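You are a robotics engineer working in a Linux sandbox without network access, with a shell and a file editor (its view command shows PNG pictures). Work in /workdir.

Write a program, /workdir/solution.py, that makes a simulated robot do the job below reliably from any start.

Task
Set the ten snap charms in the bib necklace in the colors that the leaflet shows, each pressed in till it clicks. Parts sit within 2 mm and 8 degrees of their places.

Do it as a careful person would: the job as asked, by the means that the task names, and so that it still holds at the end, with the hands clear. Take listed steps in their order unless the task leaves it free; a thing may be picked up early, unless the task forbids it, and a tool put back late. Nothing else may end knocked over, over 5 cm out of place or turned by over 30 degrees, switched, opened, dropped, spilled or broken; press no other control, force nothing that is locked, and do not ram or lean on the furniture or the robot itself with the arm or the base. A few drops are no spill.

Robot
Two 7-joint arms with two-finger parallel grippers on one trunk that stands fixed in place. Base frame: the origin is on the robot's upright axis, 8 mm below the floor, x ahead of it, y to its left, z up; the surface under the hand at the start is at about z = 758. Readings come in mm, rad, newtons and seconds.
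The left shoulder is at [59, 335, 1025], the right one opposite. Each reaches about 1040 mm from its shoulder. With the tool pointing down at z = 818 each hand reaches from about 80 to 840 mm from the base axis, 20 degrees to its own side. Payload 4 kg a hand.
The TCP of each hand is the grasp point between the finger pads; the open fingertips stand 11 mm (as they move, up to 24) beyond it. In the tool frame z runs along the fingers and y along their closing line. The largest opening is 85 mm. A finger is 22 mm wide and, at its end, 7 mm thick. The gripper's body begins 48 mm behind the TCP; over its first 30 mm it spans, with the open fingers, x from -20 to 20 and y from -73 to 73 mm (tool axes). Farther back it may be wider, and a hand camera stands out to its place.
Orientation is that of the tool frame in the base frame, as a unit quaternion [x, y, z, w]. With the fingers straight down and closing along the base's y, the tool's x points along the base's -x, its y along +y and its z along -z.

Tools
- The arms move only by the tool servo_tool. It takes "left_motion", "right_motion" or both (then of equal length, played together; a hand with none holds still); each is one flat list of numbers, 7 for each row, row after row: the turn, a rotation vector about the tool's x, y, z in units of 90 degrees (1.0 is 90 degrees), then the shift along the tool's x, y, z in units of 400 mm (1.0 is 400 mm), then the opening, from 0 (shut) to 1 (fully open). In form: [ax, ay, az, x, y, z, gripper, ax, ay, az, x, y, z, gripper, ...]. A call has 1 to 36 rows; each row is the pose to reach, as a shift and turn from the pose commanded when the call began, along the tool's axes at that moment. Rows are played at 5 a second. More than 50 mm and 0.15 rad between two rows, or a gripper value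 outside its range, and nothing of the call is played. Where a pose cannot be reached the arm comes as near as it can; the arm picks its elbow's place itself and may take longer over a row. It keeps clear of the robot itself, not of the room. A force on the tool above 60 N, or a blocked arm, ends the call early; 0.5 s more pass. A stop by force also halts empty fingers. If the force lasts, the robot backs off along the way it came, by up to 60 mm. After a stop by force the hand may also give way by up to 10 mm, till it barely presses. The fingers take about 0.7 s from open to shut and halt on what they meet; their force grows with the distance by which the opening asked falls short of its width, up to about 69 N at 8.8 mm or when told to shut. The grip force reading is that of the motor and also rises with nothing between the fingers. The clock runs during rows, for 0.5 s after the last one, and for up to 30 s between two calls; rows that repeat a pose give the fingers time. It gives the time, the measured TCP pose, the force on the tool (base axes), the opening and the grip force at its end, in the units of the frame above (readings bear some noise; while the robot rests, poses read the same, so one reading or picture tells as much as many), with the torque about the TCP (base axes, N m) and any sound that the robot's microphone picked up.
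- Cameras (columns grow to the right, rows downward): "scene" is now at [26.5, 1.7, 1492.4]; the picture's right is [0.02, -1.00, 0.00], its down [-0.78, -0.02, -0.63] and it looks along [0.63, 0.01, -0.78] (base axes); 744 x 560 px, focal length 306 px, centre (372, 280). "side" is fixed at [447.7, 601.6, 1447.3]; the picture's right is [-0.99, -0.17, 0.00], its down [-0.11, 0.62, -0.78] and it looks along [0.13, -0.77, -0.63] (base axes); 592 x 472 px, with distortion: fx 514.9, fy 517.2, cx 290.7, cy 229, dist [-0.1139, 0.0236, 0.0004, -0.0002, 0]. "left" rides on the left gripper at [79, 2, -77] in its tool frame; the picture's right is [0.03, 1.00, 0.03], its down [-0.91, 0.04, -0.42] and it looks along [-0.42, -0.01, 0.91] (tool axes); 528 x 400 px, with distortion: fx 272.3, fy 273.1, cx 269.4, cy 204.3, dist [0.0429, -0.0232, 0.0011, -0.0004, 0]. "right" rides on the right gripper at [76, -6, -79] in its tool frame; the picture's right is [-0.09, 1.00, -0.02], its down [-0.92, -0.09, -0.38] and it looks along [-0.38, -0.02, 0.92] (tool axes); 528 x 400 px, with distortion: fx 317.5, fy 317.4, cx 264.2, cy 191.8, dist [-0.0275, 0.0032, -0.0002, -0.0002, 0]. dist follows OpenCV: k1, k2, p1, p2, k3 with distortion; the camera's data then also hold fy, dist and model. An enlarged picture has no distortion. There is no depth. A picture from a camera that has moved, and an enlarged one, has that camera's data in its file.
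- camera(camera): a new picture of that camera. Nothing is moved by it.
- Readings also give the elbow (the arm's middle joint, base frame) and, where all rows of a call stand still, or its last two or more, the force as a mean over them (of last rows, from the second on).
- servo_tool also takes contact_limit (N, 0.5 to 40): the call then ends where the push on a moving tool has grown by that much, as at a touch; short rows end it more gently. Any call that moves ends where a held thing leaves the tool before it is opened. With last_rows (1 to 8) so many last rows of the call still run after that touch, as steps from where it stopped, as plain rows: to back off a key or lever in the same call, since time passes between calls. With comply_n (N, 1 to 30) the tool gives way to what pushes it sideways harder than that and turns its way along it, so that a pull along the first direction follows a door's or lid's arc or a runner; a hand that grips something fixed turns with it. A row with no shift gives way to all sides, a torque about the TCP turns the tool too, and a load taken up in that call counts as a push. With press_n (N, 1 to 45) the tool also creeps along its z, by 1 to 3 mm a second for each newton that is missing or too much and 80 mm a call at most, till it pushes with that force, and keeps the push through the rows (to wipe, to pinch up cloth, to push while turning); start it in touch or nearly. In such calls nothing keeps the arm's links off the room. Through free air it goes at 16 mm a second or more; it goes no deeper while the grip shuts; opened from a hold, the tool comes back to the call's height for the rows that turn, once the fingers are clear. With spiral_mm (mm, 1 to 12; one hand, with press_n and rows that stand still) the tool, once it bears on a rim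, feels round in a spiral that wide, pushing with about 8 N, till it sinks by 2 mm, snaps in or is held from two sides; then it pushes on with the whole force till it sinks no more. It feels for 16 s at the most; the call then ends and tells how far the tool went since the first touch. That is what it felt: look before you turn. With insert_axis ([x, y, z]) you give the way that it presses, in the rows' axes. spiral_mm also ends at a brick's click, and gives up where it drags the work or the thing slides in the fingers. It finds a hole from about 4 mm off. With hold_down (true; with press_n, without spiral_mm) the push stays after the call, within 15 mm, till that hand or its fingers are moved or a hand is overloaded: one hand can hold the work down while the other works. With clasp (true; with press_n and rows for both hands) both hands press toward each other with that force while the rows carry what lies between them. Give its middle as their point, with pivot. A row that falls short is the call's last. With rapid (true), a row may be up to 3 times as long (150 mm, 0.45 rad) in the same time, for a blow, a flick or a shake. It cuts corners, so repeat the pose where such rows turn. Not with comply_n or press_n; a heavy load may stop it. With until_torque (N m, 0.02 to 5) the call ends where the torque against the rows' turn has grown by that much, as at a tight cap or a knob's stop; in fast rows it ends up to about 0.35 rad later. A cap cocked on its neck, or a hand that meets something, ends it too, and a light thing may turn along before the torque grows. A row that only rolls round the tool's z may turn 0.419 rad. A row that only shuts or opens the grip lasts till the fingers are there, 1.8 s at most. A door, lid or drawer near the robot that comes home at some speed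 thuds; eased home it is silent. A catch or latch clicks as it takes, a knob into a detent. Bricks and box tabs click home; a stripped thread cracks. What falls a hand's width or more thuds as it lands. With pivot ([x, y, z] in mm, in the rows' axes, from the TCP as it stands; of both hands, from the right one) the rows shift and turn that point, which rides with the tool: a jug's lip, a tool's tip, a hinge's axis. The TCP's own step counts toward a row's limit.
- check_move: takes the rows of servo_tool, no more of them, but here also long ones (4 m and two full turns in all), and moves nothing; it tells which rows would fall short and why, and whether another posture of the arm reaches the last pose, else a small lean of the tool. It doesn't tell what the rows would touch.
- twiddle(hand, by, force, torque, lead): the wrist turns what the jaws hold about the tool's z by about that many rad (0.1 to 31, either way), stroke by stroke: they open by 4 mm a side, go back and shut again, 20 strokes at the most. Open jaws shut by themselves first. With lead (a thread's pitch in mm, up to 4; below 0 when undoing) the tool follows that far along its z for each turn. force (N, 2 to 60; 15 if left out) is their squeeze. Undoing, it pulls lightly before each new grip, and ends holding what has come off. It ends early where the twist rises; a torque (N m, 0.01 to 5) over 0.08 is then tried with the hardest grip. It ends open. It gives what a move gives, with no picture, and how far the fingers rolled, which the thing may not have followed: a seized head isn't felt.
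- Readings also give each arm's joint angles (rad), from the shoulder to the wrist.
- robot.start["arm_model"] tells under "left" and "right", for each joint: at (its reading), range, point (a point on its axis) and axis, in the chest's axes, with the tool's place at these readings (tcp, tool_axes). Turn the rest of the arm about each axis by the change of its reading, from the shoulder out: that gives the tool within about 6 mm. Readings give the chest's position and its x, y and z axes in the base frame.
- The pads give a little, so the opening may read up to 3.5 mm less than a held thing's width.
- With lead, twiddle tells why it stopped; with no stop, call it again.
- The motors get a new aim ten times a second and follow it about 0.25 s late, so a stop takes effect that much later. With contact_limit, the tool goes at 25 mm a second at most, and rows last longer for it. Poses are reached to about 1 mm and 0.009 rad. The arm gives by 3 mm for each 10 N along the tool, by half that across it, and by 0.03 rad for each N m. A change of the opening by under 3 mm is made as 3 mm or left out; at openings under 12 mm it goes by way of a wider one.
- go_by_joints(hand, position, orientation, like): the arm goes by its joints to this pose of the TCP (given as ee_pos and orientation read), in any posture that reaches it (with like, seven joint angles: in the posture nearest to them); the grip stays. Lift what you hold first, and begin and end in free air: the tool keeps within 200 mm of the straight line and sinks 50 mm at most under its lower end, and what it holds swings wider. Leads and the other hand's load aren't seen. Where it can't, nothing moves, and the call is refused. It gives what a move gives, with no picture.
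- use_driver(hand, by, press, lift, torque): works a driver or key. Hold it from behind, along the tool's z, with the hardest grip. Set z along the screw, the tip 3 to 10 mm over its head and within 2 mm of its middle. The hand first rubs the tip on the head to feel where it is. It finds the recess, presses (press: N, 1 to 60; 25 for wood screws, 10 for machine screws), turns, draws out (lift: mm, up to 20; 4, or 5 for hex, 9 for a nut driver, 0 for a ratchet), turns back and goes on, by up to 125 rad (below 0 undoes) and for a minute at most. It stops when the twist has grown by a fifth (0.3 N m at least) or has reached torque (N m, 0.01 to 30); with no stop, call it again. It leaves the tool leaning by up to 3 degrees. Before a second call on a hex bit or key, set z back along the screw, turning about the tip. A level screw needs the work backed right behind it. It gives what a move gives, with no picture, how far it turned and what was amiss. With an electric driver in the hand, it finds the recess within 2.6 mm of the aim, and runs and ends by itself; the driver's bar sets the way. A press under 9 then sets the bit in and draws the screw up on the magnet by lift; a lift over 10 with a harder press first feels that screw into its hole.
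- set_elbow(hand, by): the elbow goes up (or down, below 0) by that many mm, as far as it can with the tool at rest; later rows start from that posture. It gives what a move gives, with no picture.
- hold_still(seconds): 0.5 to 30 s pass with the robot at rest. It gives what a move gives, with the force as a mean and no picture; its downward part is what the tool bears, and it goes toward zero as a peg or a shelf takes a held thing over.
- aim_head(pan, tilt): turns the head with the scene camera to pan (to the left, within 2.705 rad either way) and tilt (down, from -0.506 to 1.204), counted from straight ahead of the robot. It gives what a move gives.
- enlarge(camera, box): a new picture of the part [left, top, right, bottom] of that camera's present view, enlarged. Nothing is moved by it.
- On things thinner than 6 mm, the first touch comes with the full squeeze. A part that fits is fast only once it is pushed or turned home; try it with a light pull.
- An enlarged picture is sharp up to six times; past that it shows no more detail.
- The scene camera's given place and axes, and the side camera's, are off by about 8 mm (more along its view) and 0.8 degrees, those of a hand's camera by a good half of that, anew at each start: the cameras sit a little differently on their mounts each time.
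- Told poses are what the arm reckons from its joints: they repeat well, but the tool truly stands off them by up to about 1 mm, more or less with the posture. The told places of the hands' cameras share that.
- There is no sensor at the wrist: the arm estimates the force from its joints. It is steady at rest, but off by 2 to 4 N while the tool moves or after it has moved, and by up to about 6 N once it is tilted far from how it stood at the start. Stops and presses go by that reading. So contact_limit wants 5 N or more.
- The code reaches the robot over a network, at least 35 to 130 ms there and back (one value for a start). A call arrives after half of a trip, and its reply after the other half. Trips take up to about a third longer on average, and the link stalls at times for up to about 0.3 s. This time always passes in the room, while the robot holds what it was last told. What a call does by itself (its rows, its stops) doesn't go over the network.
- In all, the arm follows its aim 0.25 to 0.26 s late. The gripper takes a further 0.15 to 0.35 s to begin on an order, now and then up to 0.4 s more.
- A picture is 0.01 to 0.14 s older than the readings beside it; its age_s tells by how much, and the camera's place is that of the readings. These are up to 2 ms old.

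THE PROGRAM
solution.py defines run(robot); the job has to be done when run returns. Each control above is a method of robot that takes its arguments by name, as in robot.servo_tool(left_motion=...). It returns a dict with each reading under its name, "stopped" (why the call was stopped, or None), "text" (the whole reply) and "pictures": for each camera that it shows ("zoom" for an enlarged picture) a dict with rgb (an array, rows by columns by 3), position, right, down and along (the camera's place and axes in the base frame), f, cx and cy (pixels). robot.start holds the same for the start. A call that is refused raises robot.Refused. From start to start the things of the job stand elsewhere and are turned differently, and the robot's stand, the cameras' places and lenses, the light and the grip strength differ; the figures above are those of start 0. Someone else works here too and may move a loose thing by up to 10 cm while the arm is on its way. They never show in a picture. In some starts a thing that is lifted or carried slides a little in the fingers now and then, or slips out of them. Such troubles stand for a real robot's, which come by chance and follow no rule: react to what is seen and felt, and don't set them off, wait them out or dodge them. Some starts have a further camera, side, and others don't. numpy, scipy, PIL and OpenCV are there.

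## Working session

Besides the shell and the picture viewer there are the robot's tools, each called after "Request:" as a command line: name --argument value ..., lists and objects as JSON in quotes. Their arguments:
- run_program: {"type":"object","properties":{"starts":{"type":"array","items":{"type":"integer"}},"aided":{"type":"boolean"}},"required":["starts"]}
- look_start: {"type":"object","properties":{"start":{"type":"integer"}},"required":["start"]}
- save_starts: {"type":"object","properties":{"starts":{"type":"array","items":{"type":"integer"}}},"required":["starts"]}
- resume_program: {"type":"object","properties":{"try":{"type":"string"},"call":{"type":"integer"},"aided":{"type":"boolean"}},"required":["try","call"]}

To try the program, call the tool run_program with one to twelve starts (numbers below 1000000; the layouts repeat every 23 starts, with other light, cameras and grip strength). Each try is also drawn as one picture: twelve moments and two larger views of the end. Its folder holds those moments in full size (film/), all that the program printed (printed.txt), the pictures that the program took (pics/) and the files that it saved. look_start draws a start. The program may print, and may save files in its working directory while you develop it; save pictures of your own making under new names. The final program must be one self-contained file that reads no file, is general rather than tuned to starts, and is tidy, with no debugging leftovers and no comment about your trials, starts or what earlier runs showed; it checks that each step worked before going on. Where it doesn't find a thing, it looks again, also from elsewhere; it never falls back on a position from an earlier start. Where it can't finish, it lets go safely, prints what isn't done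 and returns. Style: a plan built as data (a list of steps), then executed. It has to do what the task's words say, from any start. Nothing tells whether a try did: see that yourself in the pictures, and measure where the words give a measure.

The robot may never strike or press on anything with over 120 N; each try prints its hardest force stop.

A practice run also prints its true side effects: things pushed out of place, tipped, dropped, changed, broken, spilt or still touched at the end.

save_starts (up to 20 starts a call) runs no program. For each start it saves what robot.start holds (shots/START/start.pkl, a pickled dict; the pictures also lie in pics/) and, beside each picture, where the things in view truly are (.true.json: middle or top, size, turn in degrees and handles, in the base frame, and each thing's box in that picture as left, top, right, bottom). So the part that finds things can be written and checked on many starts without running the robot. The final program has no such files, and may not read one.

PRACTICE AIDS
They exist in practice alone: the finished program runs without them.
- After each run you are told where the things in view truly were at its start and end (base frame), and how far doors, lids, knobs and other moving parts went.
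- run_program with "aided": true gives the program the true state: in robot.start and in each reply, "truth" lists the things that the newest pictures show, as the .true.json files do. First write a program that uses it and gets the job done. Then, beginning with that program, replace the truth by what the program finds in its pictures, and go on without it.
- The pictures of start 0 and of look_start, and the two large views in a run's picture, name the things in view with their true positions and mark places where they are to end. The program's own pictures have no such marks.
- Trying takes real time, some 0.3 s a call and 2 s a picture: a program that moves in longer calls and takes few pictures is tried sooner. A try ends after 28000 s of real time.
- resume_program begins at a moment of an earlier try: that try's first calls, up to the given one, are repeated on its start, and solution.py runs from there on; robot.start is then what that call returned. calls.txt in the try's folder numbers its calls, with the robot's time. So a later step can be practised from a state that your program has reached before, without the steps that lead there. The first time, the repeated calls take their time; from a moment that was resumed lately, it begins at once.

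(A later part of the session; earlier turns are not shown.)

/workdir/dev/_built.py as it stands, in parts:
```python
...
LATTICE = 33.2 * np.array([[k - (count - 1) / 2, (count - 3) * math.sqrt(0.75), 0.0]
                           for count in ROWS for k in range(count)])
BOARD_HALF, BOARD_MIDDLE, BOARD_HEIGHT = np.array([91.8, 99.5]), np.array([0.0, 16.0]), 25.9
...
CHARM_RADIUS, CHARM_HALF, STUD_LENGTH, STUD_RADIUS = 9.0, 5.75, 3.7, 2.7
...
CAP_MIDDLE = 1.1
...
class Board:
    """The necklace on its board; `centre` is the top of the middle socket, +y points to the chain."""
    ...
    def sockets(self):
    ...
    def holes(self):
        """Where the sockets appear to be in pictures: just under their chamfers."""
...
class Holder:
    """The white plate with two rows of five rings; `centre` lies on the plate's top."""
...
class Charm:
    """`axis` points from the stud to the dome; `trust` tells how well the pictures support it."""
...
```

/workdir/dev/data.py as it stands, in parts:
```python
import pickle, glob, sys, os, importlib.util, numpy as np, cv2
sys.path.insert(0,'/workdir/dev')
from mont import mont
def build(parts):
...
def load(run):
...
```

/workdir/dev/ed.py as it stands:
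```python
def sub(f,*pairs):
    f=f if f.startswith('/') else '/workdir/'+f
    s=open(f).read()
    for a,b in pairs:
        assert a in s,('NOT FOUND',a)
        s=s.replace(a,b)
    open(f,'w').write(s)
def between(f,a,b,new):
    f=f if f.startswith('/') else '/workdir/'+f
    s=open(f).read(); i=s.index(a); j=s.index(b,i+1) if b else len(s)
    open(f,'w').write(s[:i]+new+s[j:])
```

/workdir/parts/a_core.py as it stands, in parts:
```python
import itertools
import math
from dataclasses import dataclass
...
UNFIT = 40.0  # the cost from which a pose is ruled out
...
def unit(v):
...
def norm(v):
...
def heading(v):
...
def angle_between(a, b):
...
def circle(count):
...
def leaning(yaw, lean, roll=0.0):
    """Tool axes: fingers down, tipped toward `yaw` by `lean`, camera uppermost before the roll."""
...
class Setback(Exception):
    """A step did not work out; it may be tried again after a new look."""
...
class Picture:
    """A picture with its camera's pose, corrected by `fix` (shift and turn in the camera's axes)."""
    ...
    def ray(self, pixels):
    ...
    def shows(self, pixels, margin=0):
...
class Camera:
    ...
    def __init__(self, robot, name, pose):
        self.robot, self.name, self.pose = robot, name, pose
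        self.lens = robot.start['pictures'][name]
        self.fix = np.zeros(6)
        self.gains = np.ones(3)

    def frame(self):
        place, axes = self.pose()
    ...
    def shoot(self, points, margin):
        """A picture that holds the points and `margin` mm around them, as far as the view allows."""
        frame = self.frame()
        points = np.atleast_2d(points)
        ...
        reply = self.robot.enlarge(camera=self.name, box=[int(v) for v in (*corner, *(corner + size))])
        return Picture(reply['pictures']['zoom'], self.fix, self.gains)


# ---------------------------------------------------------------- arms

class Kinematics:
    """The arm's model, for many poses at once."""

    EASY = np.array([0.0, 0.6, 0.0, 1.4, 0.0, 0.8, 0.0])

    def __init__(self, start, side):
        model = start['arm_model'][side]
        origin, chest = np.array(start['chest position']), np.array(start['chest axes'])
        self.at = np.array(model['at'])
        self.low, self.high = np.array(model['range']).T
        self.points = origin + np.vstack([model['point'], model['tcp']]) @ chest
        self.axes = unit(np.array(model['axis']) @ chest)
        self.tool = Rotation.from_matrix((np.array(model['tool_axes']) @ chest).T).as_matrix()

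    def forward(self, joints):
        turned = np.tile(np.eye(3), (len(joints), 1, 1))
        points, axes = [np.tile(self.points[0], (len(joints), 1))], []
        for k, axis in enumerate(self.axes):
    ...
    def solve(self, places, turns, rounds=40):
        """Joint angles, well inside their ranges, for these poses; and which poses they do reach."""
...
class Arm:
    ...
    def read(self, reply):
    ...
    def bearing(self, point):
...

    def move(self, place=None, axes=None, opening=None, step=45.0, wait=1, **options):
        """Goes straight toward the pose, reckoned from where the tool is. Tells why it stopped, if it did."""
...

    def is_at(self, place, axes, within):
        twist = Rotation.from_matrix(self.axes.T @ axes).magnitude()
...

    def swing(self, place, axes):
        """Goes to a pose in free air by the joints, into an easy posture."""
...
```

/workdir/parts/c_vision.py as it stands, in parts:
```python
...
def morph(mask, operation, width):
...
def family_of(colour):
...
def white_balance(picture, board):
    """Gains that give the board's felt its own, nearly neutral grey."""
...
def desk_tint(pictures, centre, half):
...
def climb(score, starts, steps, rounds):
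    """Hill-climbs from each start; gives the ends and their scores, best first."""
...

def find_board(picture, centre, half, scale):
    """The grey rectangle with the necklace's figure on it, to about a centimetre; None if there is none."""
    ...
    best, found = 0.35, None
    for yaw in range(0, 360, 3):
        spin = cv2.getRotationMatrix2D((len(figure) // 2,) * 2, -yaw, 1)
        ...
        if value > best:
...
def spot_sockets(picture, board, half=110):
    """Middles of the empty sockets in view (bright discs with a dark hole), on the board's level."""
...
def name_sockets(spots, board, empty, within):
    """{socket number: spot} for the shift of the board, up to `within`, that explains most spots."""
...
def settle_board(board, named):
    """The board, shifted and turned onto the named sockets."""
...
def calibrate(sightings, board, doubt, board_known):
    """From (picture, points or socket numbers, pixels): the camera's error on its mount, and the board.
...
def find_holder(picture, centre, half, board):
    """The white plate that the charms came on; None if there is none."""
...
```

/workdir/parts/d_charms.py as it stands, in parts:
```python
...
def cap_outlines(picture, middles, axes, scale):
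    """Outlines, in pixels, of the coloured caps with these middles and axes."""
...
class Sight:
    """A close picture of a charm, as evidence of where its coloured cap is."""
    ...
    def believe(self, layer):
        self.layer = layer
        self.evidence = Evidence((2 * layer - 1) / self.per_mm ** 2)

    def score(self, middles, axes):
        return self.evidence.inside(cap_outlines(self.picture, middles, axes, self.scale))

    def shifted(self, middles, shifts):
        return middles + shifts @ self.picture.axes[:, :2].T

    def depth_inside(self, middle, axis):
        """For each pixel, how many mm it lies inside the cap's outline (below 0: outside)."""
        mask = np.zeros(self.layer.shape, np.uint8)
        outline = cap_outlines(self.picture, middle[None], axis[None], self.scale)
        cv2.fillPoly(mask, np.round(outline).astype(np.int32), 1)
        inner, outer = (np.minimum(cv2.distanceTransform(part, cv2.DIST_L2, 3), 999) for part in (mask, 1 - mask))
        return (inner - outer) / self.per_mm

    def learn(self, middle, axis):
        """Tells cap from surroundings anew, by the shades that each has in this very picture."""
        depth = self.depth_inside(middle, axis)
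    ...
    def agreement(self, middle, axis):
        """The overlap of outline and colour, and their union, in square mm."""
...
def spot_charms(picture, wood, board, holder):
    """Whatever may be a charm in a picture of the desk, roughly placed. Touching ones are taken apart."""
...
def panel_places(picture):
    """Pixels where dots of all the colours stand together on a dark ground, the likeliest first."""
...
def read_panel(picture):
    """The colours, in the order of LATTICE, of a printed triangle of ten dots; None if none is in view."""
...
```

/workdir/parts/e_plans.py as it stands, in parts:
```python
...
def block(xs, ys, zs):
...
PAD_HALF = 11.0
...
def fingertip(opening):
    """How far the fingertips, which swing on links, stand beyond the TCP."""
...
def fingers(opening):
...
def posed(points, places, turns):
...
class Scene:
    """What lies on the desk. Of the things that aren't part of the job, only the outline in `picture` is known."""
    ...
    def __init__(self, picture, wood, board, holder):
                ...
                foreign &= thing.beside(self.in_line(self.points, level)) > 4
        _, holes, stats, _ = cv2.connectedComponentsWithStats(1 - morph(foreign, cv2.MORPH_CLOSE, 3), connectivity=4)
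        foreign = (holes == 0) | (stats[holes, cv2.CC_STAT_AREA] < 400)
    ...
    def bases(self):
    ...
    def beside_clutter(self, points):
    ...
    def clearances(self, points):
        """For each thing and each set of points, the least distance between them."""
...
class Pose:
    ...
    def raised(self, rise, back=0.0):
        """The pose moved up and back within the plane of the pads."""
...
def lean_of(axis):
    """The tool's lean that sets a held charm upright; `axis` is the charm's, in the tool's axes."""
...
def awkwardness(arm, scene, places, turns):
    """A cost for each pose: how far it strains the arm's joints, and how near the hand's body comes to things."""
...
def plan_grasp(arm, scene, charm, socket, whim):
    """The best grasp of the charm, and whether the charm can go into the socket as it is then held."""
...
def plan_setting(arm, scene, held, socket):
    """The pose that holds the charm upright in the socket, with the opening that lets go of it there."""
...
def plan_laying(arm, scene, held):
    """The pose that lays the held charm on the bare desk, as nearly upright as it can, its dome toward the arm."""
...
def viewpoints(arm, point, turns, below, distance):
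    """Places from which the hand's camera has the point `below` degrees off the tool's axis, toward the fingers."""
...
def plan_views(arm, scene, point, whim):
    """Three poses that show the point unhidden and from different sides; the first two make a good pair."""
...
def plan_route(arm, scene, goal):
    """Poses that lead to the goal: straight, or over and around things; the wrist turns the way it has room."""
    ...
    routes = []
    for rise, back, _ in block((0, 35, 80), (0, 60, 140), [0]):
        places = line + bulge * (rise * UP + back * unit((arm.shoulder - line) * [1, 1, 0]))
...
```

View /workdir/view/w.png

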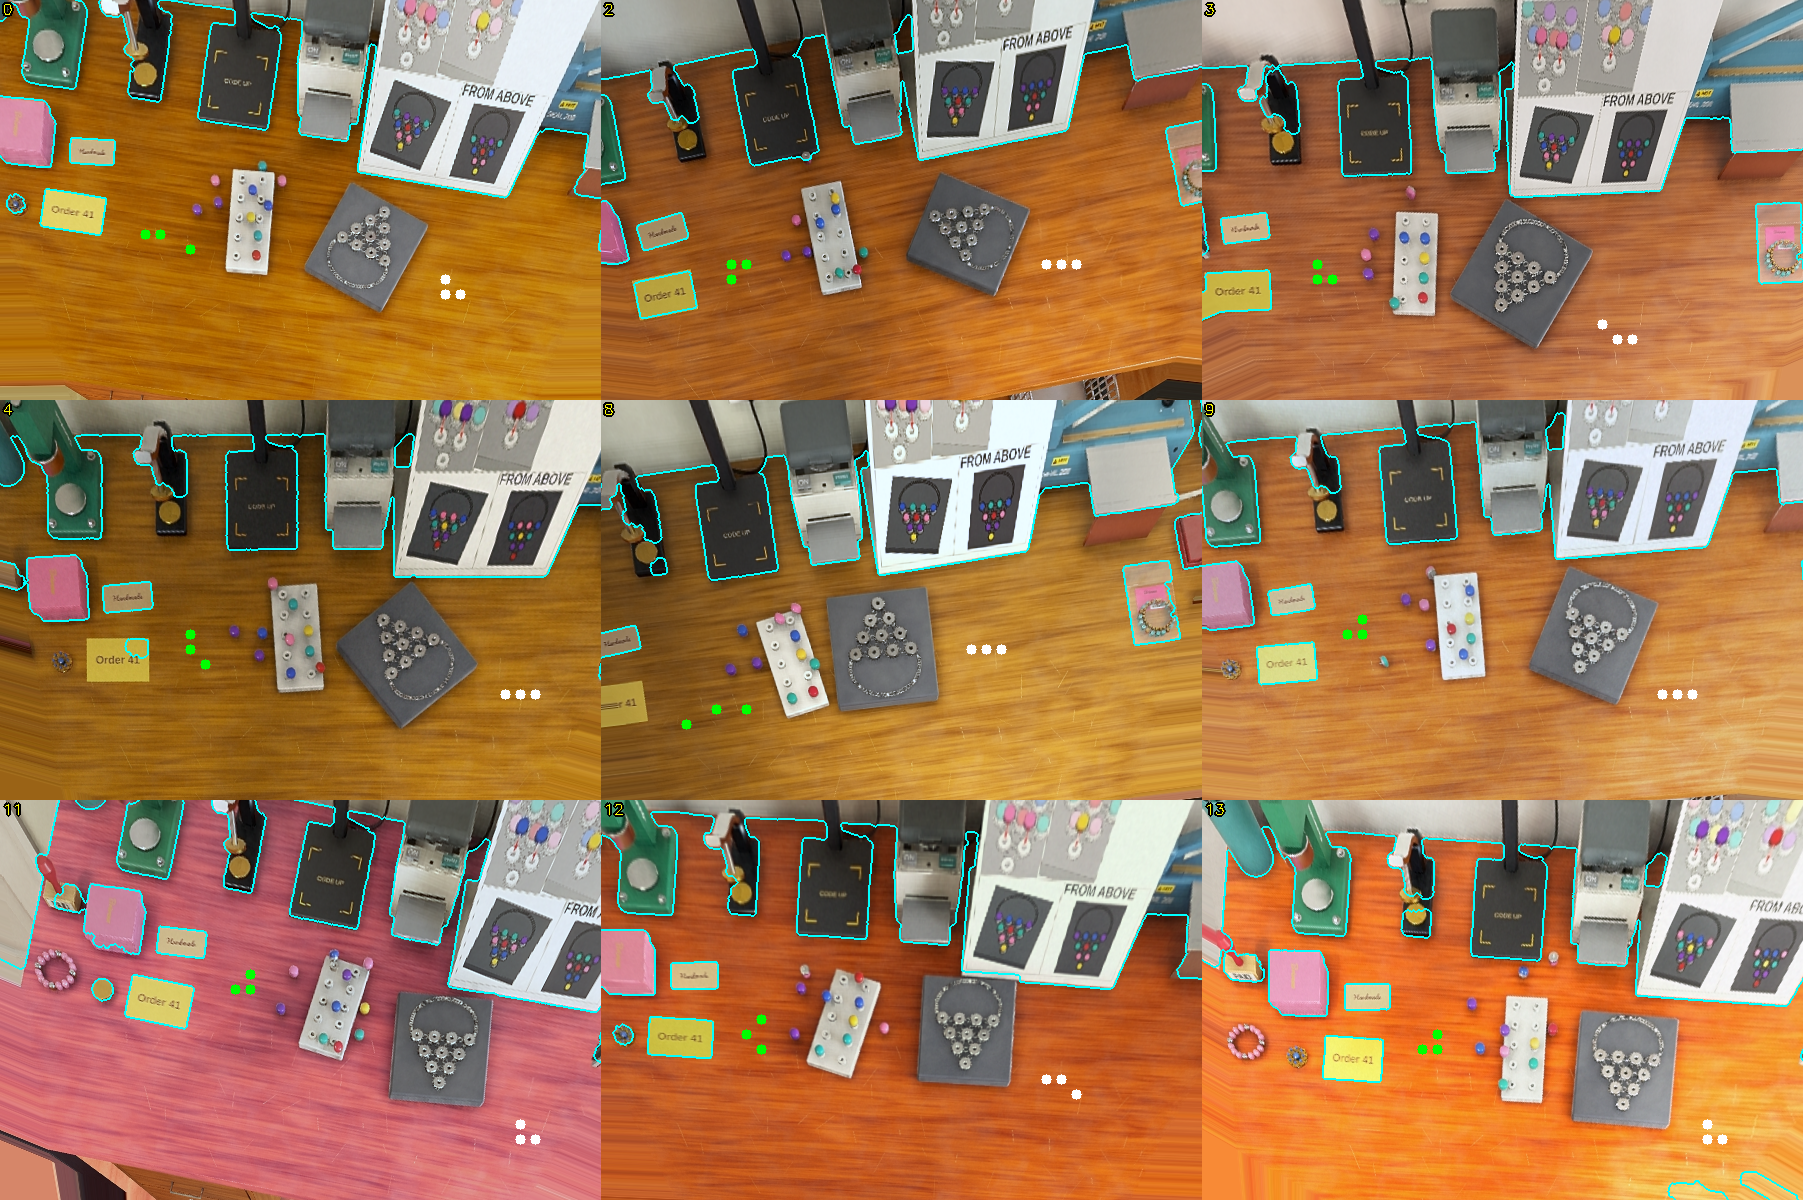

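```bash
cd /workdir; python - <<'E'
import sys; sys.path.insert(0,'/workdir/dev')
from ed import *
sub('parts/e_plans.py',("morph(foreign, cv2.MORPH_CLOSE, 3)","morph(foreign, cv2.MORPH_CLOSE, 5)"),
    ("for rise, back, _ in block((0, 35, 80), (0, 60, 140), [0]):","for rise, back in itertools.product((0, 35, 80), (0, 60, 140)):"))
sub('parts/a_core.py',("        self.gains = np.ones(3)\n","        self.gains = np.ones(3)\n        self.wood = None\n"),
("""        return Picture(reply['pictures']['zoom'], self.fix, self.gains)
""","""        return Picture(reply['pictures']['zoom'], self.fix, self.gains)

    def adapt(self, pictures, board):
        \"\"\"Learns the camera's colour cast from the board in the first picture, and the desk's tint from all.\"\"\"
        gains = white_balance(pictures[0], board)
        self.gains = self.gains * gains
        for picture in pictures:
            picture.rgb *= gains
        self.wood = desk_tint(pictures, np.append(board.centre[:2], board.desk), (170, 380))


class Head(Camera):
    def __init__(self, robot):
        super().__init__(robot, 'scene', lambda: Picture(self.lens, np.zeros(6)).told)
        pan, tilt = robot.start['head pan, tilt']
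        self.aims = itertools.cycle([(pan + 0.3, tilt - 0.1), (pan - 0.3, tilt - 0.1), (pan, tilt)])

    def aim_anew(self):
        pan, tilt = next(self.aims)
        self.robot.aim_head(pan=pan, tilt=tilt)
        self.lens = self.robot.camera(camera='scene')['pictures']['scene']
"""))
between('parts/a_core.py',"    def move(self","    def is_at",'''    def play(self, shift, spin=np.zeros(3), step=45.0, wait=1, **options):
        """Shifts and turns the commanded pose in its own axes, then holds it for `wait` rows."""
        count = min(36 - wait, max(1, math.ceil(norm(shift) / step), math.ceil(norm(spin) / 0.14)))
        shares = [k / count for k in range(1, count + 1)] + [1.0] * wait
        rows = [float(v) for share in shares
                for v in (*(share * spin / (math.pi / 2)), *(share * shift / 400), self.opening / 85)]
        self.read(self.robot.servo_tool(**{self.side + '_motion': rows}, **options))

    def move(self, place, axes, **options):
        """Goes straight toward the pose, reckoned from where the tool is, so that earlier errors drop out."""
        self.play((place - self.place) @ self.axes, Rotation.from_matrix(self.axes.T @ axes).as_rotvec(), **options)

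    def grip(self, opening):
        self.opening = opening
        self.play(np.zeros(3), wait=5)

''')
sub('parts/c_vision.py',("def find_board(picture, centre, half, scale):","def find_board(picture, centre, half, scale, yaws):"),
    ("for yaw in range(0, 360, 3):","for yaw in yaws:"))
sub('parts/d_charms.py',('''/ self.per_mm ** 2


def fit_charm''','''/ self.per_mm ** 2

    def refind(self, charm):
        """The charm, shifted across the line of sight to where this picture has it."""
        middle = charm.centre + self.scale * CAP_MIDDLE * charm.axis
        across = np.linalg.svd((middle - self.picture.place)[None])[2][1:]

        def score(x):
            return self.score(middle + x @ across, np.tile(charm.axis, (len(x), 1))) - 0.1 * np.sum(x ** 2, 1)

        shifts, _ = climb(score, 4 * circle(4), [1.5, 1.5], 16)
        self.learn(middle + shifts[0] @ across, charm.axis)
        shift = climb(score, shifts[:1], [0.5, 0.5], 12)[0][0] @ across
        overlap, union = self.agreement(middle + shift, charm.axis)
        return Charm(charm.colour, charm.centre + shift, charm.axis, overlap / max(union, 1))


def fit_charm'''))
E
cat > parts/0_doc.py <<'E'
"""Sets ten snap charms in a bib necklace, in the colours and the order that the leaflet shows.

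The head's camera reads the leaflet and surveys the desk; a hand's camera measures each charm and socket.
A charm that lies on its side or upside down is turned over on a bare part of the desk first.
Lengths are in mm, angles in degrees and forces in newtons; places are in the base frame.
"""
E
cat > parts/f_job.py <<'E'


# ---------------------------------------------------------------- the job

WORK_AREA, WORK_HALF = np.array([670.0, 0.0, 752.0]), np.array([300.0, 540.0])
HAND_DOUBT = np.array([4, 4, 10, 0.008, 0.008, 0.008])
HEAD_DOUBT = np.array([8, 8, 25, 0.014, 0.014, 0.014])
# Added lean, roll, angle off the tool's axis and distance of the views that calibrate a hand's camera.
CALIBRATION_VIEWS = [(15, 0, 22, 280), (0, -95, 15, 230), (25, 0, 8, 230), (10, 0, 28, 180), (0, 95, 15, 230),
                     (5, 0, 25, 230)]
HARDEST_PUSH = 44.0


def require(condition, complaint):
    if not condition:
        raise Setback(complaint)


class Job:
    def __init__(self, robot):
        self.robot = robot
        self.head = Head(robot)
        self.arms = [Arm(robot, side) for side in ('left', 'right')]
        self.arm = self.arms[0]
        self.measured = {}
        self.board = self.scene = self.colours = None
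        self.empty = list(range(len(LATTICE)))
        self.socket = self.charm = self.held = self.seat = None
        self.tried = []
        self.random = np.random.default_rng(0)

    @property
    def colour(self):
        return self.colours[self.socket]

    @property
    def target(self):
        return self.board.sockets[self.socket]

    def whim(self, count):
        """Random costs, larger after each failed try, so that the next try goes another way."""
        return self.random.random(count) * np.clip(len(self.tried) - 1, 0, 3)

    # ------------------------------------------------------------ moving

    def move(self, pose, **options):
        self.arm.opening = 0.0 if self.held else pose.opening
        self.arm.move(pose.place, pose.axes, step=30.0 if self.held else 45.0, **options)
        if self.held and self.arm.width < CHARM_RADIUS:
            self.held = None
            raise Setback('the charm slipped out of the fingers')
        require(not self.arm.stopped, f'the hand met something: {self.arm.stopped}')

    def travel(self, goal):
        for pose in plan_route(self.arm, self.scene, goal):
            self.move(pose)
        if not self.arm.is_at(goal.place, goal.axes, 3):
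            self.move(goal)
        require(self.arm.is_at(goal.place, goal.axes, 8), 'the arm fell short of a pose')

    def lower(self, pose, rises):
        """Comes down to the pose by stages, stopping at any touch."""
        for rise in rises:
            self.move(pose.raised(rise), contact_limit=8)
        if not self.arm.is_at(pose.raised(rises[-1]).place, pose.axes, 0.8):
            self.move(pose.raised(rises[-1]))
        require(self.arm.is_at(pose.raised(rises[-1]).place, pose.axes, 2.5), 'something is in the way of the fingers')

    def take_arm(self, arm):
        if arm is not self.arm:
            self.park()
        self.arm = arm

    def park(self):
        """Brings both hands beside the trunk, clear of the work and out of the head's view."""
        if self.scene and not self.arm.is_at(*self.arm.rest, 30):
            self.travel(Pose(*self.arm.rest))
        for arm in self.arms:
            arm.relax()
            require(arm.is_at(*arm.rest, 30), f'the {arm.side} arm did not come to rest')

    # ------------------------------------------------------------ looking

    def survey(self):
        """Finds the board, the holder, the charms and the other things with the head's camera."""
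        corners = WORK_AREA + block((-1, 1), (-1, 1), [0]) * np.append(WORK_HALF, 0)
        wide, known = self.head.shoot(corners, 0), self.board
        level = known.centre[2] if known else WORK_AREA[2] + BOARD_HEIGHT
        board = find_board(wide, np.append(WORK_AREA[:2], level), WORK_HALF, known.scale if known else 1.0,
                           known.yaw + np.arange(-48, 49, 3) if known else np.arange(0.0, 360, 3))
        close = board and self.head.shoot(board.centre, 150)
        named = board and name_sockets(spot_sockets(close, board), board, self.empty, 15 if self.measured else 50)
        if not board or len(named) < len(self.empty) / 2 - 1:
            self.head.aim_anew()
            raise Setback('the necklace is not to be seen')
        self.board = settle_board(board, named) if named else board
        self.head.adapt([close, wide], self.board)
        self.scene = Scene(wide, self.head.wood, self.board, find_holder(wide, WORK_AREA, WORK_HALF, self.board))
        self.scene.charms = [Charm(self.colours[k], socket + self.board.scale * CHARM_HALF * UP, UP, fast=True)
                             for k, socket in enumerate(self.board.sockets) if k not in self.empty]
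        self.note_charms(self.head, self.head.shoot(self.scene.bases[-1].centre, 190))
        self.note_charms(self.head, close)

    def note_charms(self, camera, picture):
        for charm in spot_charms(picture, camera.wood, self.board, self.scene.holder):
            if (charm.trust > 0.004 and self.scene.beside_clutter(charm.centre[None])[0] > -12
                    and all(norm((charm.centre - other.centre)[:2]) > 13 for other in self.scene.charms)):
                self.scene.charms.append(charm)

    def read_leaflet(self):
        """Takes the colours from the leaflet once two readings of its finished necklace agree."""
        wide = self.head.shoot(self.board.centre + 150 * self.scene.backward, 420)
        readings = []
        for pixel in panel_places(wide)[:5]:
            reading = read_panel(self.head.shoot(wide.place + 1000 * wide.ray(pixel), 150))
            if reading and reading in readings:
                self.colours = reading
                return
            readings.append(reading)
        self.head.aim_anew()
        raise Setback('the leaflet cannot be read')

    def sight_sockets(self, camera, margin):
        picture = camera.shoot(self.board.centre, margin)
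        named = name_sockets(spot_sockets(picture, self.board, 130), self.board, self.empty, 60)
        require(len(named) >= 8, 'the sockets are not where they were')
        self.board = settle_board(self.board, named)
        return picture, list(named), picture.pixel(np.array(list(named.values())))

    def calibrate_hands(self):
        """Measures the board's height and size, and how each hand's camera sits, from several views of it."""
        for arm in self.arms:
            lean = np.clip((norm((self.board.centre - arm.shoulder)[:2]) - 600) / 8, 12, 30)
            turns = np.array([leaning(arm.bearing(self.board.centre), lean + more, roll)
                              for more, roll, _, _ in CALIBRATION_VIEWS])
            places = np.array([viewpoints(arm, self.board.centre, axes, *view[2:])
                               for axes, view in zip(turns, CALIBRATION_VIEWS)])
            usable = awkwardness(arm, self.scene, places, turns) < 8
            if arm in self.measured or usable.sum() < 4:
                continue
            self.take_arm(arm)
            sightings = []
            for place, axes in zip(places[usable], turns[usable]):
                self.travel(Pose(place, axes))
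                sightings.append(self.sight_sockets(arm.camera, 90))
            fix, board, misfit = calibrate(sightings, self.board, HAND_DOUBT, board_known=False)
            require(misfit < 1.8, 'the views of the necklace disagree')
            arm.camera.fix, self.measured[arm] = fix, (board.centre[2], board.scale)
            arm.camera.adapt([sighting[0] for sighting in sightings], board)
            level, scale = np.mean(list(self.measured.values()), axis=0)
            self.board = Board(np.append(board.centre[:2], level), board.yaw, scale)
        require(self.measured, 'the necklace is out of reach')

    def calibrate_head(self):
        """Brings the head's camera into line with a hand's, by the sockets as both see them."""
        self.head.fix = np.zeros(6)
        before = self.sight_sockets(self.head, 150)
        self.take_arm(min(self.measured, key=lambda arm: norm(arm.shoulder - self.scene.middle)))
        axes = leaning(self.arm.bearing(self.board.centre), 30)
        self.travel(Pose(viewpoints(self.arm, self.board.centre, axes, 28, 210), axes))
        self.sight_sockets(self.arm.camera, 90)
        board = self.board
        self.park()
        fix, _, misfit = calibrate([before, self.sight_sockets(self.head, 150)], board, HEAD_DOUBT, board_known=True)
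        require(misfit < 2.5, 'the views of the necklace disagree')
        self.head.fix, self.board = fix, board

    def sight(self, charm, margin=32):
        camera = self.arm.camera
        return Sight(camera.shoot(charm.centre, margin), charm.centre, charm.colour, camera.wood, self.board.scale)

    def promise(self, charm):
        """How likely a thing that was spotted is the loose charm that is wanted."""
        if charm.fast or charm.colour not in family_of(self.colour):
            return 0.0
        failures = sum(norm(place - charm.centre) < 12 for place in self.tried)
        return (charm.trust * (1.0 if charm.colour == self.colour else 0.7 * (1.03 - charm.trust))
                * (0.6 * charm.trust) ** failures * math.exp(-(norm(charm.centre - self.scene.middle) / 420) ** 4))

    def further_pictures(self):
        """Pictures of all the desk from the head, then of the board and the holder from the hands."""
        for offset in block((-150, 130), (0, 340, -340), [0]):
            yield self.head, self.head.shoot(WORK_AREA + offset, 165)
        if max(map(self.promise, self.scene.charms), default=0) > 0.06:
            return
        for thing in reversed(self.scene.bases):
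            point = thing.centre + 60 * self.scene.backward + 40 * UP
            self.take_arm(min(self.measured, key=lambda arm: norm(arm.shoulder - point)))
            for view in plan_views(self.arm, self.scene, point, self.whim):
                self.travel(view)
                yield self.arm.camera, self.arm.camera.shoot(point, 400)

    def choose_charm(self):
        """Picks the loose charm to work on: one that lies on the socket, else the handiest of the right colour."""
        choice = [charm for charm in self.scene.charms
                  if not charm.fast and charm.trust > 0.3 and norm((charm.centre - self.target)[:2]) < 20]
        if not choice:
            pictures = self.further_pictures()
            while (best := max(map(self.promise, self.scene.charms), default=0)) < 0.25 and (more := next(pictures, 0)):
                self.note_charms(*more)
            require(best > 0, f'no {self.colour} charm is to be found')
            choice = [charm for charm in self.scene.charms if self.promise(charm) > 0.5 * best]
        self.charm = min(choice, key=lambda charm: self.best_arm(charm)[0] - 2 * self.promise(charm))
        self.scene.charms = [charm for charm in self.scene.charms if charm is not self.charm and charm.trust > 0.05]
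        self.tried.append(self.charm.centre)

    def best_arm(self, charm):
        """(cost, arm) for the arm that has the better grasp of the charm; the arm in use has a small edge."""
        scene = copy.copy(self.scene)
        scene.charms = [other for other in scene.charms if other is not charm and other.trust > 0.05]
        edge = 0 if self.arm.is_at(*self.arm.rest, 30) else 1.5
        return min(((plan_grasp(arm, scene, charm, self.target, self.whim)[0].cost + self.whim(1)[0]
                     - edge * (arm is self.arm), arm) for arm in self.measured), key=lambda option: option[0])

    def inspect(self):
        """Measures the charm's place and tilt from two sides, or three if it doesn't plainly stand upright."""
        sights, charm = [], None
        for view in plan_views(self.arm, self.scene, self.charm.centre, self.whim):
            self.travel(view)
            sights.append(self.sight(self.charm))
            if len(sights) > 1:
                charm = fit_charm(sights, self.charm.centre, self.charm.colour, self.board.scale)
                if charm.trust > 0.85 and charm.axis[2] == 1:
                    break
        require(charm and charm.trust > 0.5, 'no charm is where one was seen')
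        self.charm = charm

    # ------------------------------------------------------------ handling a charm

    def fetch_charm(self):
        """Ends with the charm held so that it can be set; lays it down and takes it anew as often as that needs."""
        for _ in range(5):
            for _ in self.measured:
                self.take_arm(self.best_arm(self.charm)[1])
                self.inspect()
                if self.best_arm(self.charm)[1] is self.arm:
                    break
            wanted = self.charm.colour == self.colour or (self.charm.axis[2] < 0.5 and self.promise(self.charm) > 0)
            require(wanted or norm((self.charm.centre - self.target)[:2]) < 25, 'the charm has another colour')
            if self.pick_up() and wanted:
                return
            self.lay_down()
        raise Setback('the charm would not come upright')

    def pick_up(self):
        """Grips and lifts the charm; tells whether it can be set as it is held."""
        arm, charm = self.arm, self.charm
        grasp, direct = plan_grasp(arm, self.scene, charm, self.target, self.whim)
        require(grasp.cost < UNFIT, 'there is no room to grip the charm')
        self.travel(grasp.raised(35))
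        if unit(arm.camera.frame().place - charm.centre) @ charm.axis > -0.3:
            seen = self.sight(charm).refind(charm)
            require(seen.trust > 0.45 and norm(seen.centre - charm.centre) < 5, 'the charm is no longer where it was')
            grasp.place, charm = grasp.place + seen.centre - charm.centre, seen
        self.lower(grasp, (12, 4, 0))
        arm.grip(0.0)
        require(arm.width > CHARM_RADIUS, 'the fingers missed the charm')
        self.held = Charm(charm.colour, (charm.centre - arm.place) @ arm.axes * [1, 0, 1], charm.axis @ arm.axes)
        self.move(grasp.raised(35))
        return direct and abs(arm.width + 0.4 - 2 * CHARM_RADIUS * self.board.scale) < 1.2

    def lay_down(self):
        pose = plan_laying(self.arm, self.scene, self.held)
        require(pose.cost < UNFIT, 'there is no room to lay the charm down')
        self.travel(pose.raised(35))
        with contextlib.suppress(Setback):
            self.lower(pose, (5, 0))
        require(self.held, 'the charm slipped out of the fingers')
        self.let_go(pose.opening)

    def let_go(self, opening):
        arm = self.arm
        self.charm = Charm(self.held.colour, arm.place + arm.axes @ self.held.centre, arm.axes @ self.held.axis)
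        arm.grip(opening)
        if arm.width < opening - 2:
            arm.grip(opening + 3)
        self.held = None
        self.move(Pose(arm.place, arm.axes, arm.opening).raised(35))

    def find_socket(self):
        """Carries the charm close to the socket and measures the socket's place from there."""
        self.travel(self.plan_seat(self.held).raised(45, back=45))
        picture = self.arm.camera.shoot(self.board.centre, 90)
        named = name_sockets(spot_sockets(picture, self.board, 160), self.board, self.empty, 120)
        expected = self.target
        if named:
            self.scene.board = self.board = settle_board(self.board, named)
        require(self.socket in named and norm(self.target - expected) < 8, 'the socket is no longer where it was')
        self.board.centre += (named[self.socket] - self.board.holes[self.socket]) / 2

    def plan_seat(self, held):
        self.seat = plan_setting(self.arm, self.scene, held, self.target)
        require(self.seat.cost < UNFIT, 'the socket cannot be reached with this grip')
        return self.seat

    def line_up(self):
        """Holds the charm just over the socket and centres it by sight, as it may have slid in the fingers."""
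        arm, seat = self.arm, self.seat
        for _ in range(4):
            seat.place = self.target + self.board.scale * CHARM_HALF * UP - seat.axes @ self.held.centre
            self.move(seat.raised(22))
            self.lower(seat, [10])
            expected = arm.place + arm.axes @ self.held.centre
            seen = self.sight(Charm(self.colour, expected, UP), 22).refind(Charm(self.colour, expected, UP))
            require(seen.trust > 0.6, 'the charm does not sit right in the fingers')
            self.held.centre = (seen.centre - arm.place) @ arm.axes
            if norm(seen.centre - expected) < 1.5:
                seat.place = seat.place + (expected - seen.centre) * [1, 1, 0]
                self.lower(seat, [6])
                return
        raise Setback('the charm keeps sliding in the fingers')

    def push(self, pose):
        """Presses straight down, step by step, till the click or the hardest push; then takes the load off."""
        arm = self.arm
        start, axes, idle, clicks = arm.place, arm.axes, arm.force, arm.clicks
        # The arm is springy: to push straight down, its aim has to draw in toward the shoulder as it sinks.
        down = 0.36 * unit((arm.shoulder - start) * [1, 1, 0]) - UP
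        step, ordered = pose.place - start - 2 * UP, np.zeros(3)
        while True:
            arm.play(step @ axes, step=2.5, wait=2)
            ordered, force = ordered + step, arm.force - idle
            if (arm.clicks > clicks or arm.stopped or force[2] > HARDEST_PUSH or norm(ordered) > 80
                    or arm.place[2] < pose.place[2] - 6):
                break
            step = 4 * down + 0.25 * force * [1, 1, 0] if force[2] > 3 else -3 * UP
        arm.play((min(force[2] - 2, 50) * -down if arm.stopped else arm.place - start - ordered - UP) @ axes, step=8.0)
        return arm.clicks > clicks

    def press_in(self):
        """Presses the charm in as it is held; if that brings no click, presses on it with the shut fingertips."""
        clicked = self.push(self.seat)
        if clicked:
            self.empty.remove(self.socket)
        self.let_go(self.seat.opening)
        if clicked:
            return
        self.inspect()
        off = self.charm.centre - self.target - self.board.scale * CHARM_HALF * UP
        require(self.charm.colour == self.colour and self.charm.axis[2] == 1 and norm(off[:2]) < 2.5,
                'the charm did not go into the socket')
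        axis = UP @ leaning(0, 25)
        tip = np.array([-PAD_HALF, 0.0, fingertip(0)])
        seat = self.plan_seat(Charm(self.colour, tip - self.board.scale * CHARM_HALF * axis, axis))
        seat.opening = 0.0
        self.travel(seat.raised(35))
        self.lower(seat, [7])
        clicked = self.push(seat)
        if clicked:
            self.empty.remove(self.socket)
        self.move(seat.raised(35))
        require(clicked, 'the charm did not click')

    def check_necklace(self):
        picture = self.head.shoot(self.board.centre, 120)
        seen = spot_charms(picture, self.head.wood, self.board, None)
        for number, (socket, colour) in enumerate(zip(self.board.sockets, self.colours)):
            require(number in self.empty or any(charm.colour in family_of(colour)
                                                and norm((charm.centre - socket)[:2]) < 6 for charm in seen),
                    f'no {colour} charm shows in socket {number + 1}')

    def recover(self):
        """After a setback: lifts the hand clear, and lays down what it holds."""
        arm = self.arm
        if self.scene and arm.place[2] < self.scene.desk + 90:
            self.move(Pose(arm.place, arm.axes, arm.opening).raised(35))
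        if self.held:
            self.lay_down()

    def perform(self, step):
        """Carries out a step, starting it over after each setback. Gives the last complaint if it fails for good."""
        self.socket, self.tried = step.socket, []
        troubles, complaint = (Setback, self.robot.Refused), None
        for _ in range(step.tries):
            try:
                for action in step.actions:
                    action(self)
                return None
            except troubles as trouble:
                complaint = str(trouble)
            for _ in range(3):
                with contextlib.suppress(*troubles):
                    self.recover()
                    break
            if step.socket is not None and step.socket not in self.empty:
                return None
        return complaint


# ---------------------------------------------------------------- the plan

@dataclass
class Step:
    aim: str
    actions: list
    tries: int = 4
    vital: bool = False
    socket: int = None


SET_CHARM = [Job.park, Job.survey, Job.choose_charm, Job.fetch_charm, Job.find_socket, Job.line_up, Job.press_in]
PLAN = [
    Step('read the leaflet', [Job.park, Job.survey, Job.read_leaflet], tries=6, vital=True),
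    Step('measure the necklace', [Job.park, Job.survey, Job.calibrate_hands], tries=6, vital=True),
    Step('match the cameras', [Job.park, Job.survey, Job.calibrate_head], vital=True),
    *(Step(f'set the charm in socket {socket + 1}', SET_CHARM, tries=10, socket=socket)
      for socket in range(len(LATTICE))),
    Step('clear the hands and check the necklace', [Job.park, Job.survey, Job.check_necklace]),
]


def run(robot):
    job = Job(robot)
    undone = []
    for number, step in enumerate(PLAN):
        complaint = job.perform(step)
        if complaint:
            undone.append(f'{step.aim} ({complaint})')
        if complaint and step.vital:
            undone += [later.aim for later in PLAN[number + 1:]]
            job.perform(Step('clear the hands', [Job.park]))
            break
    print('Not done: ' + '; '.join(undone) if undone else 'All ten charms have clicked into their sockets.')
E
python - <<'E'
import sys; sys.path.insert(0,'/workdir/dev')
from ed import *
sub('parts/a_core.py',("import itertools\n","import contextlib\nimport copy\nimport itertools\n"))
between('parts/a_core.py',"    def swing(self",None,'''    def relax(self):
        """Goes by the joints, through free air, to the pose of rest and into an easy posture."""
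        place, axes = self.rest
        (joints,), _ = self.model.solve(place[None], axes[None])
        if self.is_at(place, axes, 30) and np.abs(joints - self.joints).max() < 0.6:
            return
        try:
            self.read(self.robot.go_by_joints(hand=self.side, position=place.tolist(), like=joints.tolist(),
                                              orientation=Rotation.from_matrix(axes).as_quat().tolist()))
        except self.robot.Refused:
            self.move(place, self.axes)
''')
E
cat > dev/trace.py <<'E'


# ================================================================ development trace
import pickle, time, traceback
_run = run
def run(robot):
    np.set_printoptions(precision=1, suppress=True, linewidth=250)
    out = open('log.txt', 'w'); G = globals(); st = dict(t=0, n=0, truth=[], job=None, pics=0); dump = []
    def log(*a): print('%4d %5.0f' % (st['n'], st['t']), *a, file=out); out.flush()
    class Spy:
        start = robot.start; Refused = robot.Refused
        def __getattr__(self, name):
            def call(**kw):
                st['n'] += 1
                r = getattr(robot, name)(**kw)
                st['t'] = r.get('time', st['t'])
                if name == 'enlarge': st['truth'] = r.get('truth') or []; st['pics'] += 1
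                if r.get('stopped'): log('  STOP', r['stopped'][:110])
                if r.get('heard'): log('  HEARD', r['heard'])
                if name == 'go_by_joints': log('  joints', kw['hand'])
                return r
            return call
    def true(c):
        ts = [t for t in st['truth'] if t['name'] == 'snap charm']
        if not ts: return ''
        t = min(ts, key=lambda t: norm(np.array(t['centre']) - c.centre))
        return 'err %s T%d' % (c.centre - 1.85 * c.axis - t['centre'], t['tilt'])
    def ch(c): return '%s %s tilt %.0f az %.0f tr %.2f' % (c.colour, c.centre, angle_between(c.axis, UP), heading(c.axis), c.trust)
    def po(p): return 'cost %.1f lean %.0f yaw %.0f side %.0f open %.0f' % (p.cost, lean_of(UP @ p.axes), heading(np.cross(UP, p.axes[:, 1])), np.degrees(np.arcsin(p.axes[2, 1])), p.opening)
    def wrap(owner, name, after=None, before=None):
        f = owner[name] if isinstance(owner, dict) else getattr(owner, name)
        def g(*a, **k):
            if before: before(*a)
            r = f(*a, **k)
            if after: after(r, *a)
            return r
        if isinstance(owner, dict): owner[name] = g
        else:
            setattr(owner, name, g)
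            for s in PLAN: s.actions = [g if x is f else x for x in s.actions]
    def keep(tag, s, c):
        im = np.ascontiguousarray(np.clip(s.picture.rgb, 0, 255).astype(np.uint8))
        o = cap_outlines(s.picture, (c.centre + s.scale * CAP_MIDDLE * c.axis)[None], c.axis[None], s.scale)
        cv2.polylines(im, np.round(o).astype(np.int32), True, (0, 255, 0), 1)
        dump.append((st['n'], tag, cv2.imencode('.jpg', im)[1]))
    def init(self, *a): Exception.__init__(self, *a); log('SETBACK', *a)
    Setback.__init__ = init
    wrap(Job, 'perform', before=lambda j, s: (st.update(job=j), log('STEP', s.aim, j.colours[s.socket] if s.socket is not None else '')))
    wrap(Job, 'survey', lambda r, j: log('survey', j.board.centre, '%.1f %.3f' % (j.board.yaw, j.board.scale), j.scene.holder and j.scene.holder.centre, ' '.join('%s%d,%d:%.2f' % (c.colour[:2], *c.centre[:2], c.trust) for c in j.scene.charms if not c.fast)))
    wrap(Job, 'read_leaflet', lambda r, j: log('leaflet', j.colours))
    wrap(G, 'calibrate', lambda r, *a: log('calib', len(a[0]), r[0] * [1, 1, 1, 57, 57, 57], r[1].centre, '%.3f rms %.2f' % (r[1].scale, r[2])))
    wrap(Job, 'choose_charm', lambda r, j: log('choose', ch(j.charm)))
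    wrap(G, 'fit_charm', lambda r, ss, *a: (log('fit', st['job'].arm.side, len(ss), ch(r), true(r)), [keep('fit', s, r) for s in ss]))
    wrap(Sight, 'refind', lambda r, s, c: (log('refind', r.centre - c.centre, '%.2f' % r.trust, true(r)), keep('held' if st['job'].held else 'pre', s, r)))
    wrap(Job, 'pick_up', lambda r, j: log('held', r, j.held.centre, 'lam %.0f w %.1f' % (lean_of(j.held.axis), j.arm.width - 18 * j.board.scale)), before=lambda j: st.update(show=True))
    wrap(G, 'plan_grasp', lambda r, *a: st.pop('show', None) and log('grasp', a[0].side, r[1], po(r[0]), (a[2].centre - r[0].place) @ r[0].axes, 'clear', np.sort(a[1].clearances(posed(fingers(r[0].opening), r[0].place[None], r[0].axes[None]))[:, 0])[:2]))
    wrap(G, 'plan_setting', lambda r, *a: log('seat', po(r)))
    wrap(G, 'plan_laying', lambda r, a, s, h: log('lay', po(r), r.place, 'tilt %.0f' % angle_between(r.axes @ h.axis, UP)))
    wrap(G, 'plan_views', lambda r, *a: log('views', ['%.1f' % p.cost for p in r]))
    wrap(Job, 'lower', lambda r, j, p, rs: log('  lower', rs[-1], j.arm.place - p.raised(rs[-1]).place))
    def push0(j, p): st['push'] = (p, j.arm.force, [])
    def push1(r, j, p): log('push', r, ' '.join(st.pop('push')[2]))
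    wrap(Job, 'push', push1, push0)
    def play(r, a, *x):
        if 'push' in st:
            p, f, l = st['push']; l.append('%.1f/%.1f:%.0f/%.0f' % (a.place[2] - p.place[2], norm((a.place - p.place)[:2]), a.force[2] - f[2], norm((a.force - f)[:2])))
    wrap(Arm, 'play', play)
    t0 = time.process_time()
    try: _run(Spy())
    except Exception: log('CRASH', traceback.format_exc()); raise
    finally:
        j = st['job']
        log('END empty', j.empty, 'cpu %.0f' % (time.process_time() - t0), 'pics', st['pics'])
        ts = [t for t in st['truth'] if t['name'] == 'snap charm']
        if ts: log('TRUE', ' '.join('%.1f/%.1f/%d' % (norm((t['centre'] - j.board.sockets)[:, :2]).min(), t['centre'][2] - j.board.centre[2], t['tilt']) for t in ts))
        pickle.dump(dump, open('dump.pkl', 'wb'))
E
cat > dev/mk.sh <<'E'
#!/bin/bash
cd /workdir
if [ "$1" = clean ]; then cat parts/*.py > solution.py; else cat parts/*.py dev/trace.py > solution.py; fi
python -m py_compile solution.py && wc -l solution.py; python -m pyflakes solution.py 2>/dev/null | head; cat parts/*.py | awk 'length>120{print "LONG", NR, length}'
E
chmod +x dev/mk.sh; dev/mk.sh; python --version
cat > dev/t_plan2.py <<'E'
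import sys,time; sys.path.insert(0,'/workdir/dev')
from data import *
S=build('abcde')
np.set_printoptions(precision=1,suppress=True,linewidth=200)
cal=pickle.load(open('dev/cal.pkl','rb'))
class R: pass
UP=S.UP
def po(p): return 'c%.1f L%.0f y%.0f o%.0f' % (p.cost, S.lean_of(UP @ p.axes), S.heading(np.cross(UP, p.axes[:, 1])), p.opening)
for s in map(int,sys.argv[1:]):
    o=cal[s]; d=load(s); E=lambda tag:[S.Picture(e['pic'],o['hfix'],o['hg']) for e in d['log'] if e['tag']==tag]
    b=S.Board(**o['board']); h=S.Holder(**o['holder'])
    R.start=pickle.load(open(f'shots/{s}/start.pkl','rb')); arms=[S.Arm(R,k) for k in ('left','right')]
    wide=E('wide')[0]; wood=S.desk_tint([wide],np.array([600,0,b.desk]),(170,400))
    sc=S.Scene(wide,wood,b,h); cs=[c for c in S.spot_charms(E('holder')[0],wood,b,h) if c.trust>.05 and sc.beside_clutter(c.centre[None])[0]>-12]
    for c in cs:
        sc.charms=[x for x in cs if x is not c]; t0=time.time()
        print(s,c.colour[:2],c.centre,c.axis[2],end=' | ')
        for a in arms:
            g,dr=S.plan_grasp(a,sc,c,b.sockets[0],np.zeros)
            held=S.Charm('',(c.centre-g.place)@g.axes,c.axis@g.axes)
            print(dr,po(g),held.centre[::2],'>',po(S.plan_setting(a,sc,held,b.sockets[0]) if dr else S.plan_laying(a,sc,held)),'v',np.array([v.cost for v in S.plan_views(a,sc,c.centre,np.zeros)]),end=' | ')
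        print('%.1fs'%(time.time()-t0))
    a=arms[0]; a.place,a.axes=a.rest; t0=time.time(); print([p.place for p in S.plan_route(a,sc,S.plan_views(a,sc,c.centre,np.zeros)[0])],time.time()-t0)
E
python dev/t_plan2.py 2 13
```

```text
1556 solution.py
LONG 895 121
Python 3.13.15
2 te [587.2  74.7 751.2] 1.0 | True c0.8 L30 y-66 o26 [-8. 22.] > c0.5 L30 y-40 o25 v [0.2 0.1 0.6] | True c0.9 L30 y98 o26 [-8. 22.] > c0.5 L30 y16 o25 v [0.1 0.2 1.4] | 1.3s
2 te [537.9 120.  764.5] 1.0 | True c0.7 L30 y-84 o26 [-8. 22.] > c0.5 L30 y-40 o25 v [0.1 0.1 0.4] | True c0.6 L30 y74 o26 [-8. 22.] > c0.5 L30 y16 o25 v [0.  0.1 1.4] | 1.1s
2 re [543.9  85.9 764.5] 1.0 | True c0.7 L30 y-77 o26 [-8. 22.] > c0.5 L30 y-40 o25 v [0.1 0.1 0.4] | True c0.6 L30 y81 o26 [-8. 22.] > c0.5 L30 y16 o25 v [0.  0.1 1.2] | 0.8s
2 ye [682.5 128.3 764.5] 1.0 | True c0.6 L30 y2 o26 [-8. 22.] > c0.5 L30 y-40 o25 v [0.1 0.2 0.3] | True c0.6 L30 y17 o26 [-8. 22.] > c0.5 L30 y16 o25 v [0.3 0.1 0.3] | 0.9s
2 bl [661.1 127.2 764.5] 1.0 | True c0.8 L30 y1 o26 [-8. 22.] > c0.5 L30 y-40 o25 v [0.2 0.3 0.3] | True c0.9 L30 y8 o26 [-8. 22.] > c0.5 L30 y16 o25 v [0.2 0.1 0.3] | 1.1s
2 bl [634.5 157.5 764.5] 1.0 | True c0.7 L30 y23 o26 [-8. 22.] > c0.5 L30 y-40 o25 v [0.3 0.3 0.6] | True c0.6 L30 y21 o26 [-8. 22.] > c0.5 L30 y16 o25 v [0.2 0.2 0.3] | 0.9s
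2 pu [588.2 186.  751.2] 1.0 | True c1.3 L22 y94 o26 [-8. 22.] > c0.5 L22 y-40 o25 v [0.8 0.2 0.3] | True c0.9 L22 y95 o26 [-8. 22.] > c0.4 L22 y16 o25 v [0.1 0.3 0.5] | 1.1s
2 pu [580.6 227.6 751.2] 1.0 | True c0.7 L30 y48 o26 [-8. 22.] > c0.5 L30 y-40 o25 v [1.3 0.3 2.1] | True c0.6 L30 y37 o26 [-8. 22.] > c0.5 L30 y16 o25 v [0.2 0.4 0.2] | 0.9s
2 pi [650.8 207.3 751.2] 1.0 | True c1.0 L22 y68 o26 [-8. 22.] > c0.5 L22 y-40 o25 v [0.8 0.3 0.3] | True c0.9 L30 y73 o26 [-8. 22.] > c0.5 L30 y16 o25 v [0.4 0.2 0.3] | 0.9s
2 pi [777.5 186.7 747.6] -1.0 | False c15.3 L54 y18 o26 [-8.  22.8] > c6.5 L-25 y-44 o92 v [0.6 0.6 1. ] | False c16.2 L46 y16 o26 [-8.  22.8] > c7.4 L-30 y65 o92 v [0.3 0.6 0.2] | 1.3s
[array([ 295.6,  406.8, 1054.9]), array([443.7, 307.5, 961.8]), array([596.1, 196.8, 868.6]), array([654.2, 181.8, 868.6])] 0.11695623397827148
13 te [514.1  -3.1 780.3] 1.0 | True c0.5 L30 y-87 o28 [-8. 22.] > c0.3 L30 y-46 o27 v [0.3 0.1 0.5] | True c0.6 L22 y86 o28 [-8.  21.2] > c0.6 L22 y16 o27 v [0.1 0.1 0.5] | 0.8s
13 pu [682.4  59.7 767. ] 1.0 | True c0.6 L30 y-4 o28 [-8. 22.] > c0.3 L30 y-46 o27 v [1.6 0.4 0.1] | True c0.6 L22 y32 o28 [-8.  21.2] > c0.6 L22 y16 o27 v [0.1 0.5 0.7] | 0.7s
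13 te [554.7 -61.6 780.3] 1.0 | True c0.6 L30 y-9 o28 [-8. 22.] > c0.3 L30 y-46 o27 v [0.3 0.  1.3] | True c0.7 L22 y-1 o28 [-8.  21.2] > c0.6 L22 y16 o27 v [0.1 0.1 1.3] | 0.9s
13 pu [619.1  -6.6 780.3] 1.0 | True c0.5 L30 y-12 o28 [-8. 22.] > c0.3 L30 y-46 o27 v [1.1 0.1 0.6] | True c0.6 L22 y-10 o28 [-8.  21.2] > c0.6 L22 y16 o27 v [0.1 0.1 0.6] | 0.8s
13 re [632.2 -99.5 767. ] 1.0 | True c0.8 L30 y-87 o28 [-8. 22.] > c0.3 L30 y-46 o27 v [0.3 0.2 0.4] | True c1.5 L12 y-78 o28 [-8.  21.2] > c0.4 L12 y16 o27 v [0.2 0.1 0.4] | 1.1s
13 bl [594.9  43.5 767. ] 1.0 | True c0.6 L30 y1 o28 [-8. 22.] > c0.3 L30 y-46 o27 v [0.8 0.4 0.8] | True c0.6 L22 y5 o28 [-8.  21.2] > c0.6 L22 y16 o27 v [0.1 0.3 0.3] | 0.9s
13 pi [577.8  -5.  780.3] 1.0 | True c0.5 L30 y-3 o28 [-8. 22.] > c0.3 L30 y-46 o27 v [1.  0.1 0.4] | True c0.6 L22 y-8 o28 [-8.  21.2] > c0.6 L22 y16 o27 v [0.  0.1 1.4] | 0.9s
13 ye [593.7 -63.6 780.3] 1.0 | True c0.6 L30 y-27 o28 [-8. 22.] > c0.3 L30 y-46 o27 v [0.3 0.1 0.1] | True c0.6 L22 y47 o28 [-8.  21.2] > c0.6 L22 y16 o27 v [0.1 0.1 1.4] | 1.0s
13 bl [746.7 -42.4 767. ] 1.0 | True c1.7 L46 y-9 o28 [-8. 22.] > c0.5 L46 y-46 o27 v [0.4 0.3 0.4] | True c1.9 L38 y-7 o28 [-8. 22.] > c1.2 L38 y46 o27 v [0.4 0.3 0.5] | 0.6s
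13 pi [ 774.6 -102.2  763.1] -1.0 | False c13.0 L54 y-2 o28 [-8. 22.] > c7.1 L-20 y-81 o92 v [0.3 0.6 1.3] | False c12.8 L54 y-2 o28 [-8. 22.] > c6.0 L-20 y-12 o92 v [0.5 0.6 0.4] | 0.8s
[array([ 218.1,  383.5, 1089.7]), array([ 371. ,  227.6, 1004.5]), array([538.4,  16.3, 919.3]), array([654.8, -61.5, 884.3])] 0.11675691604614258
```

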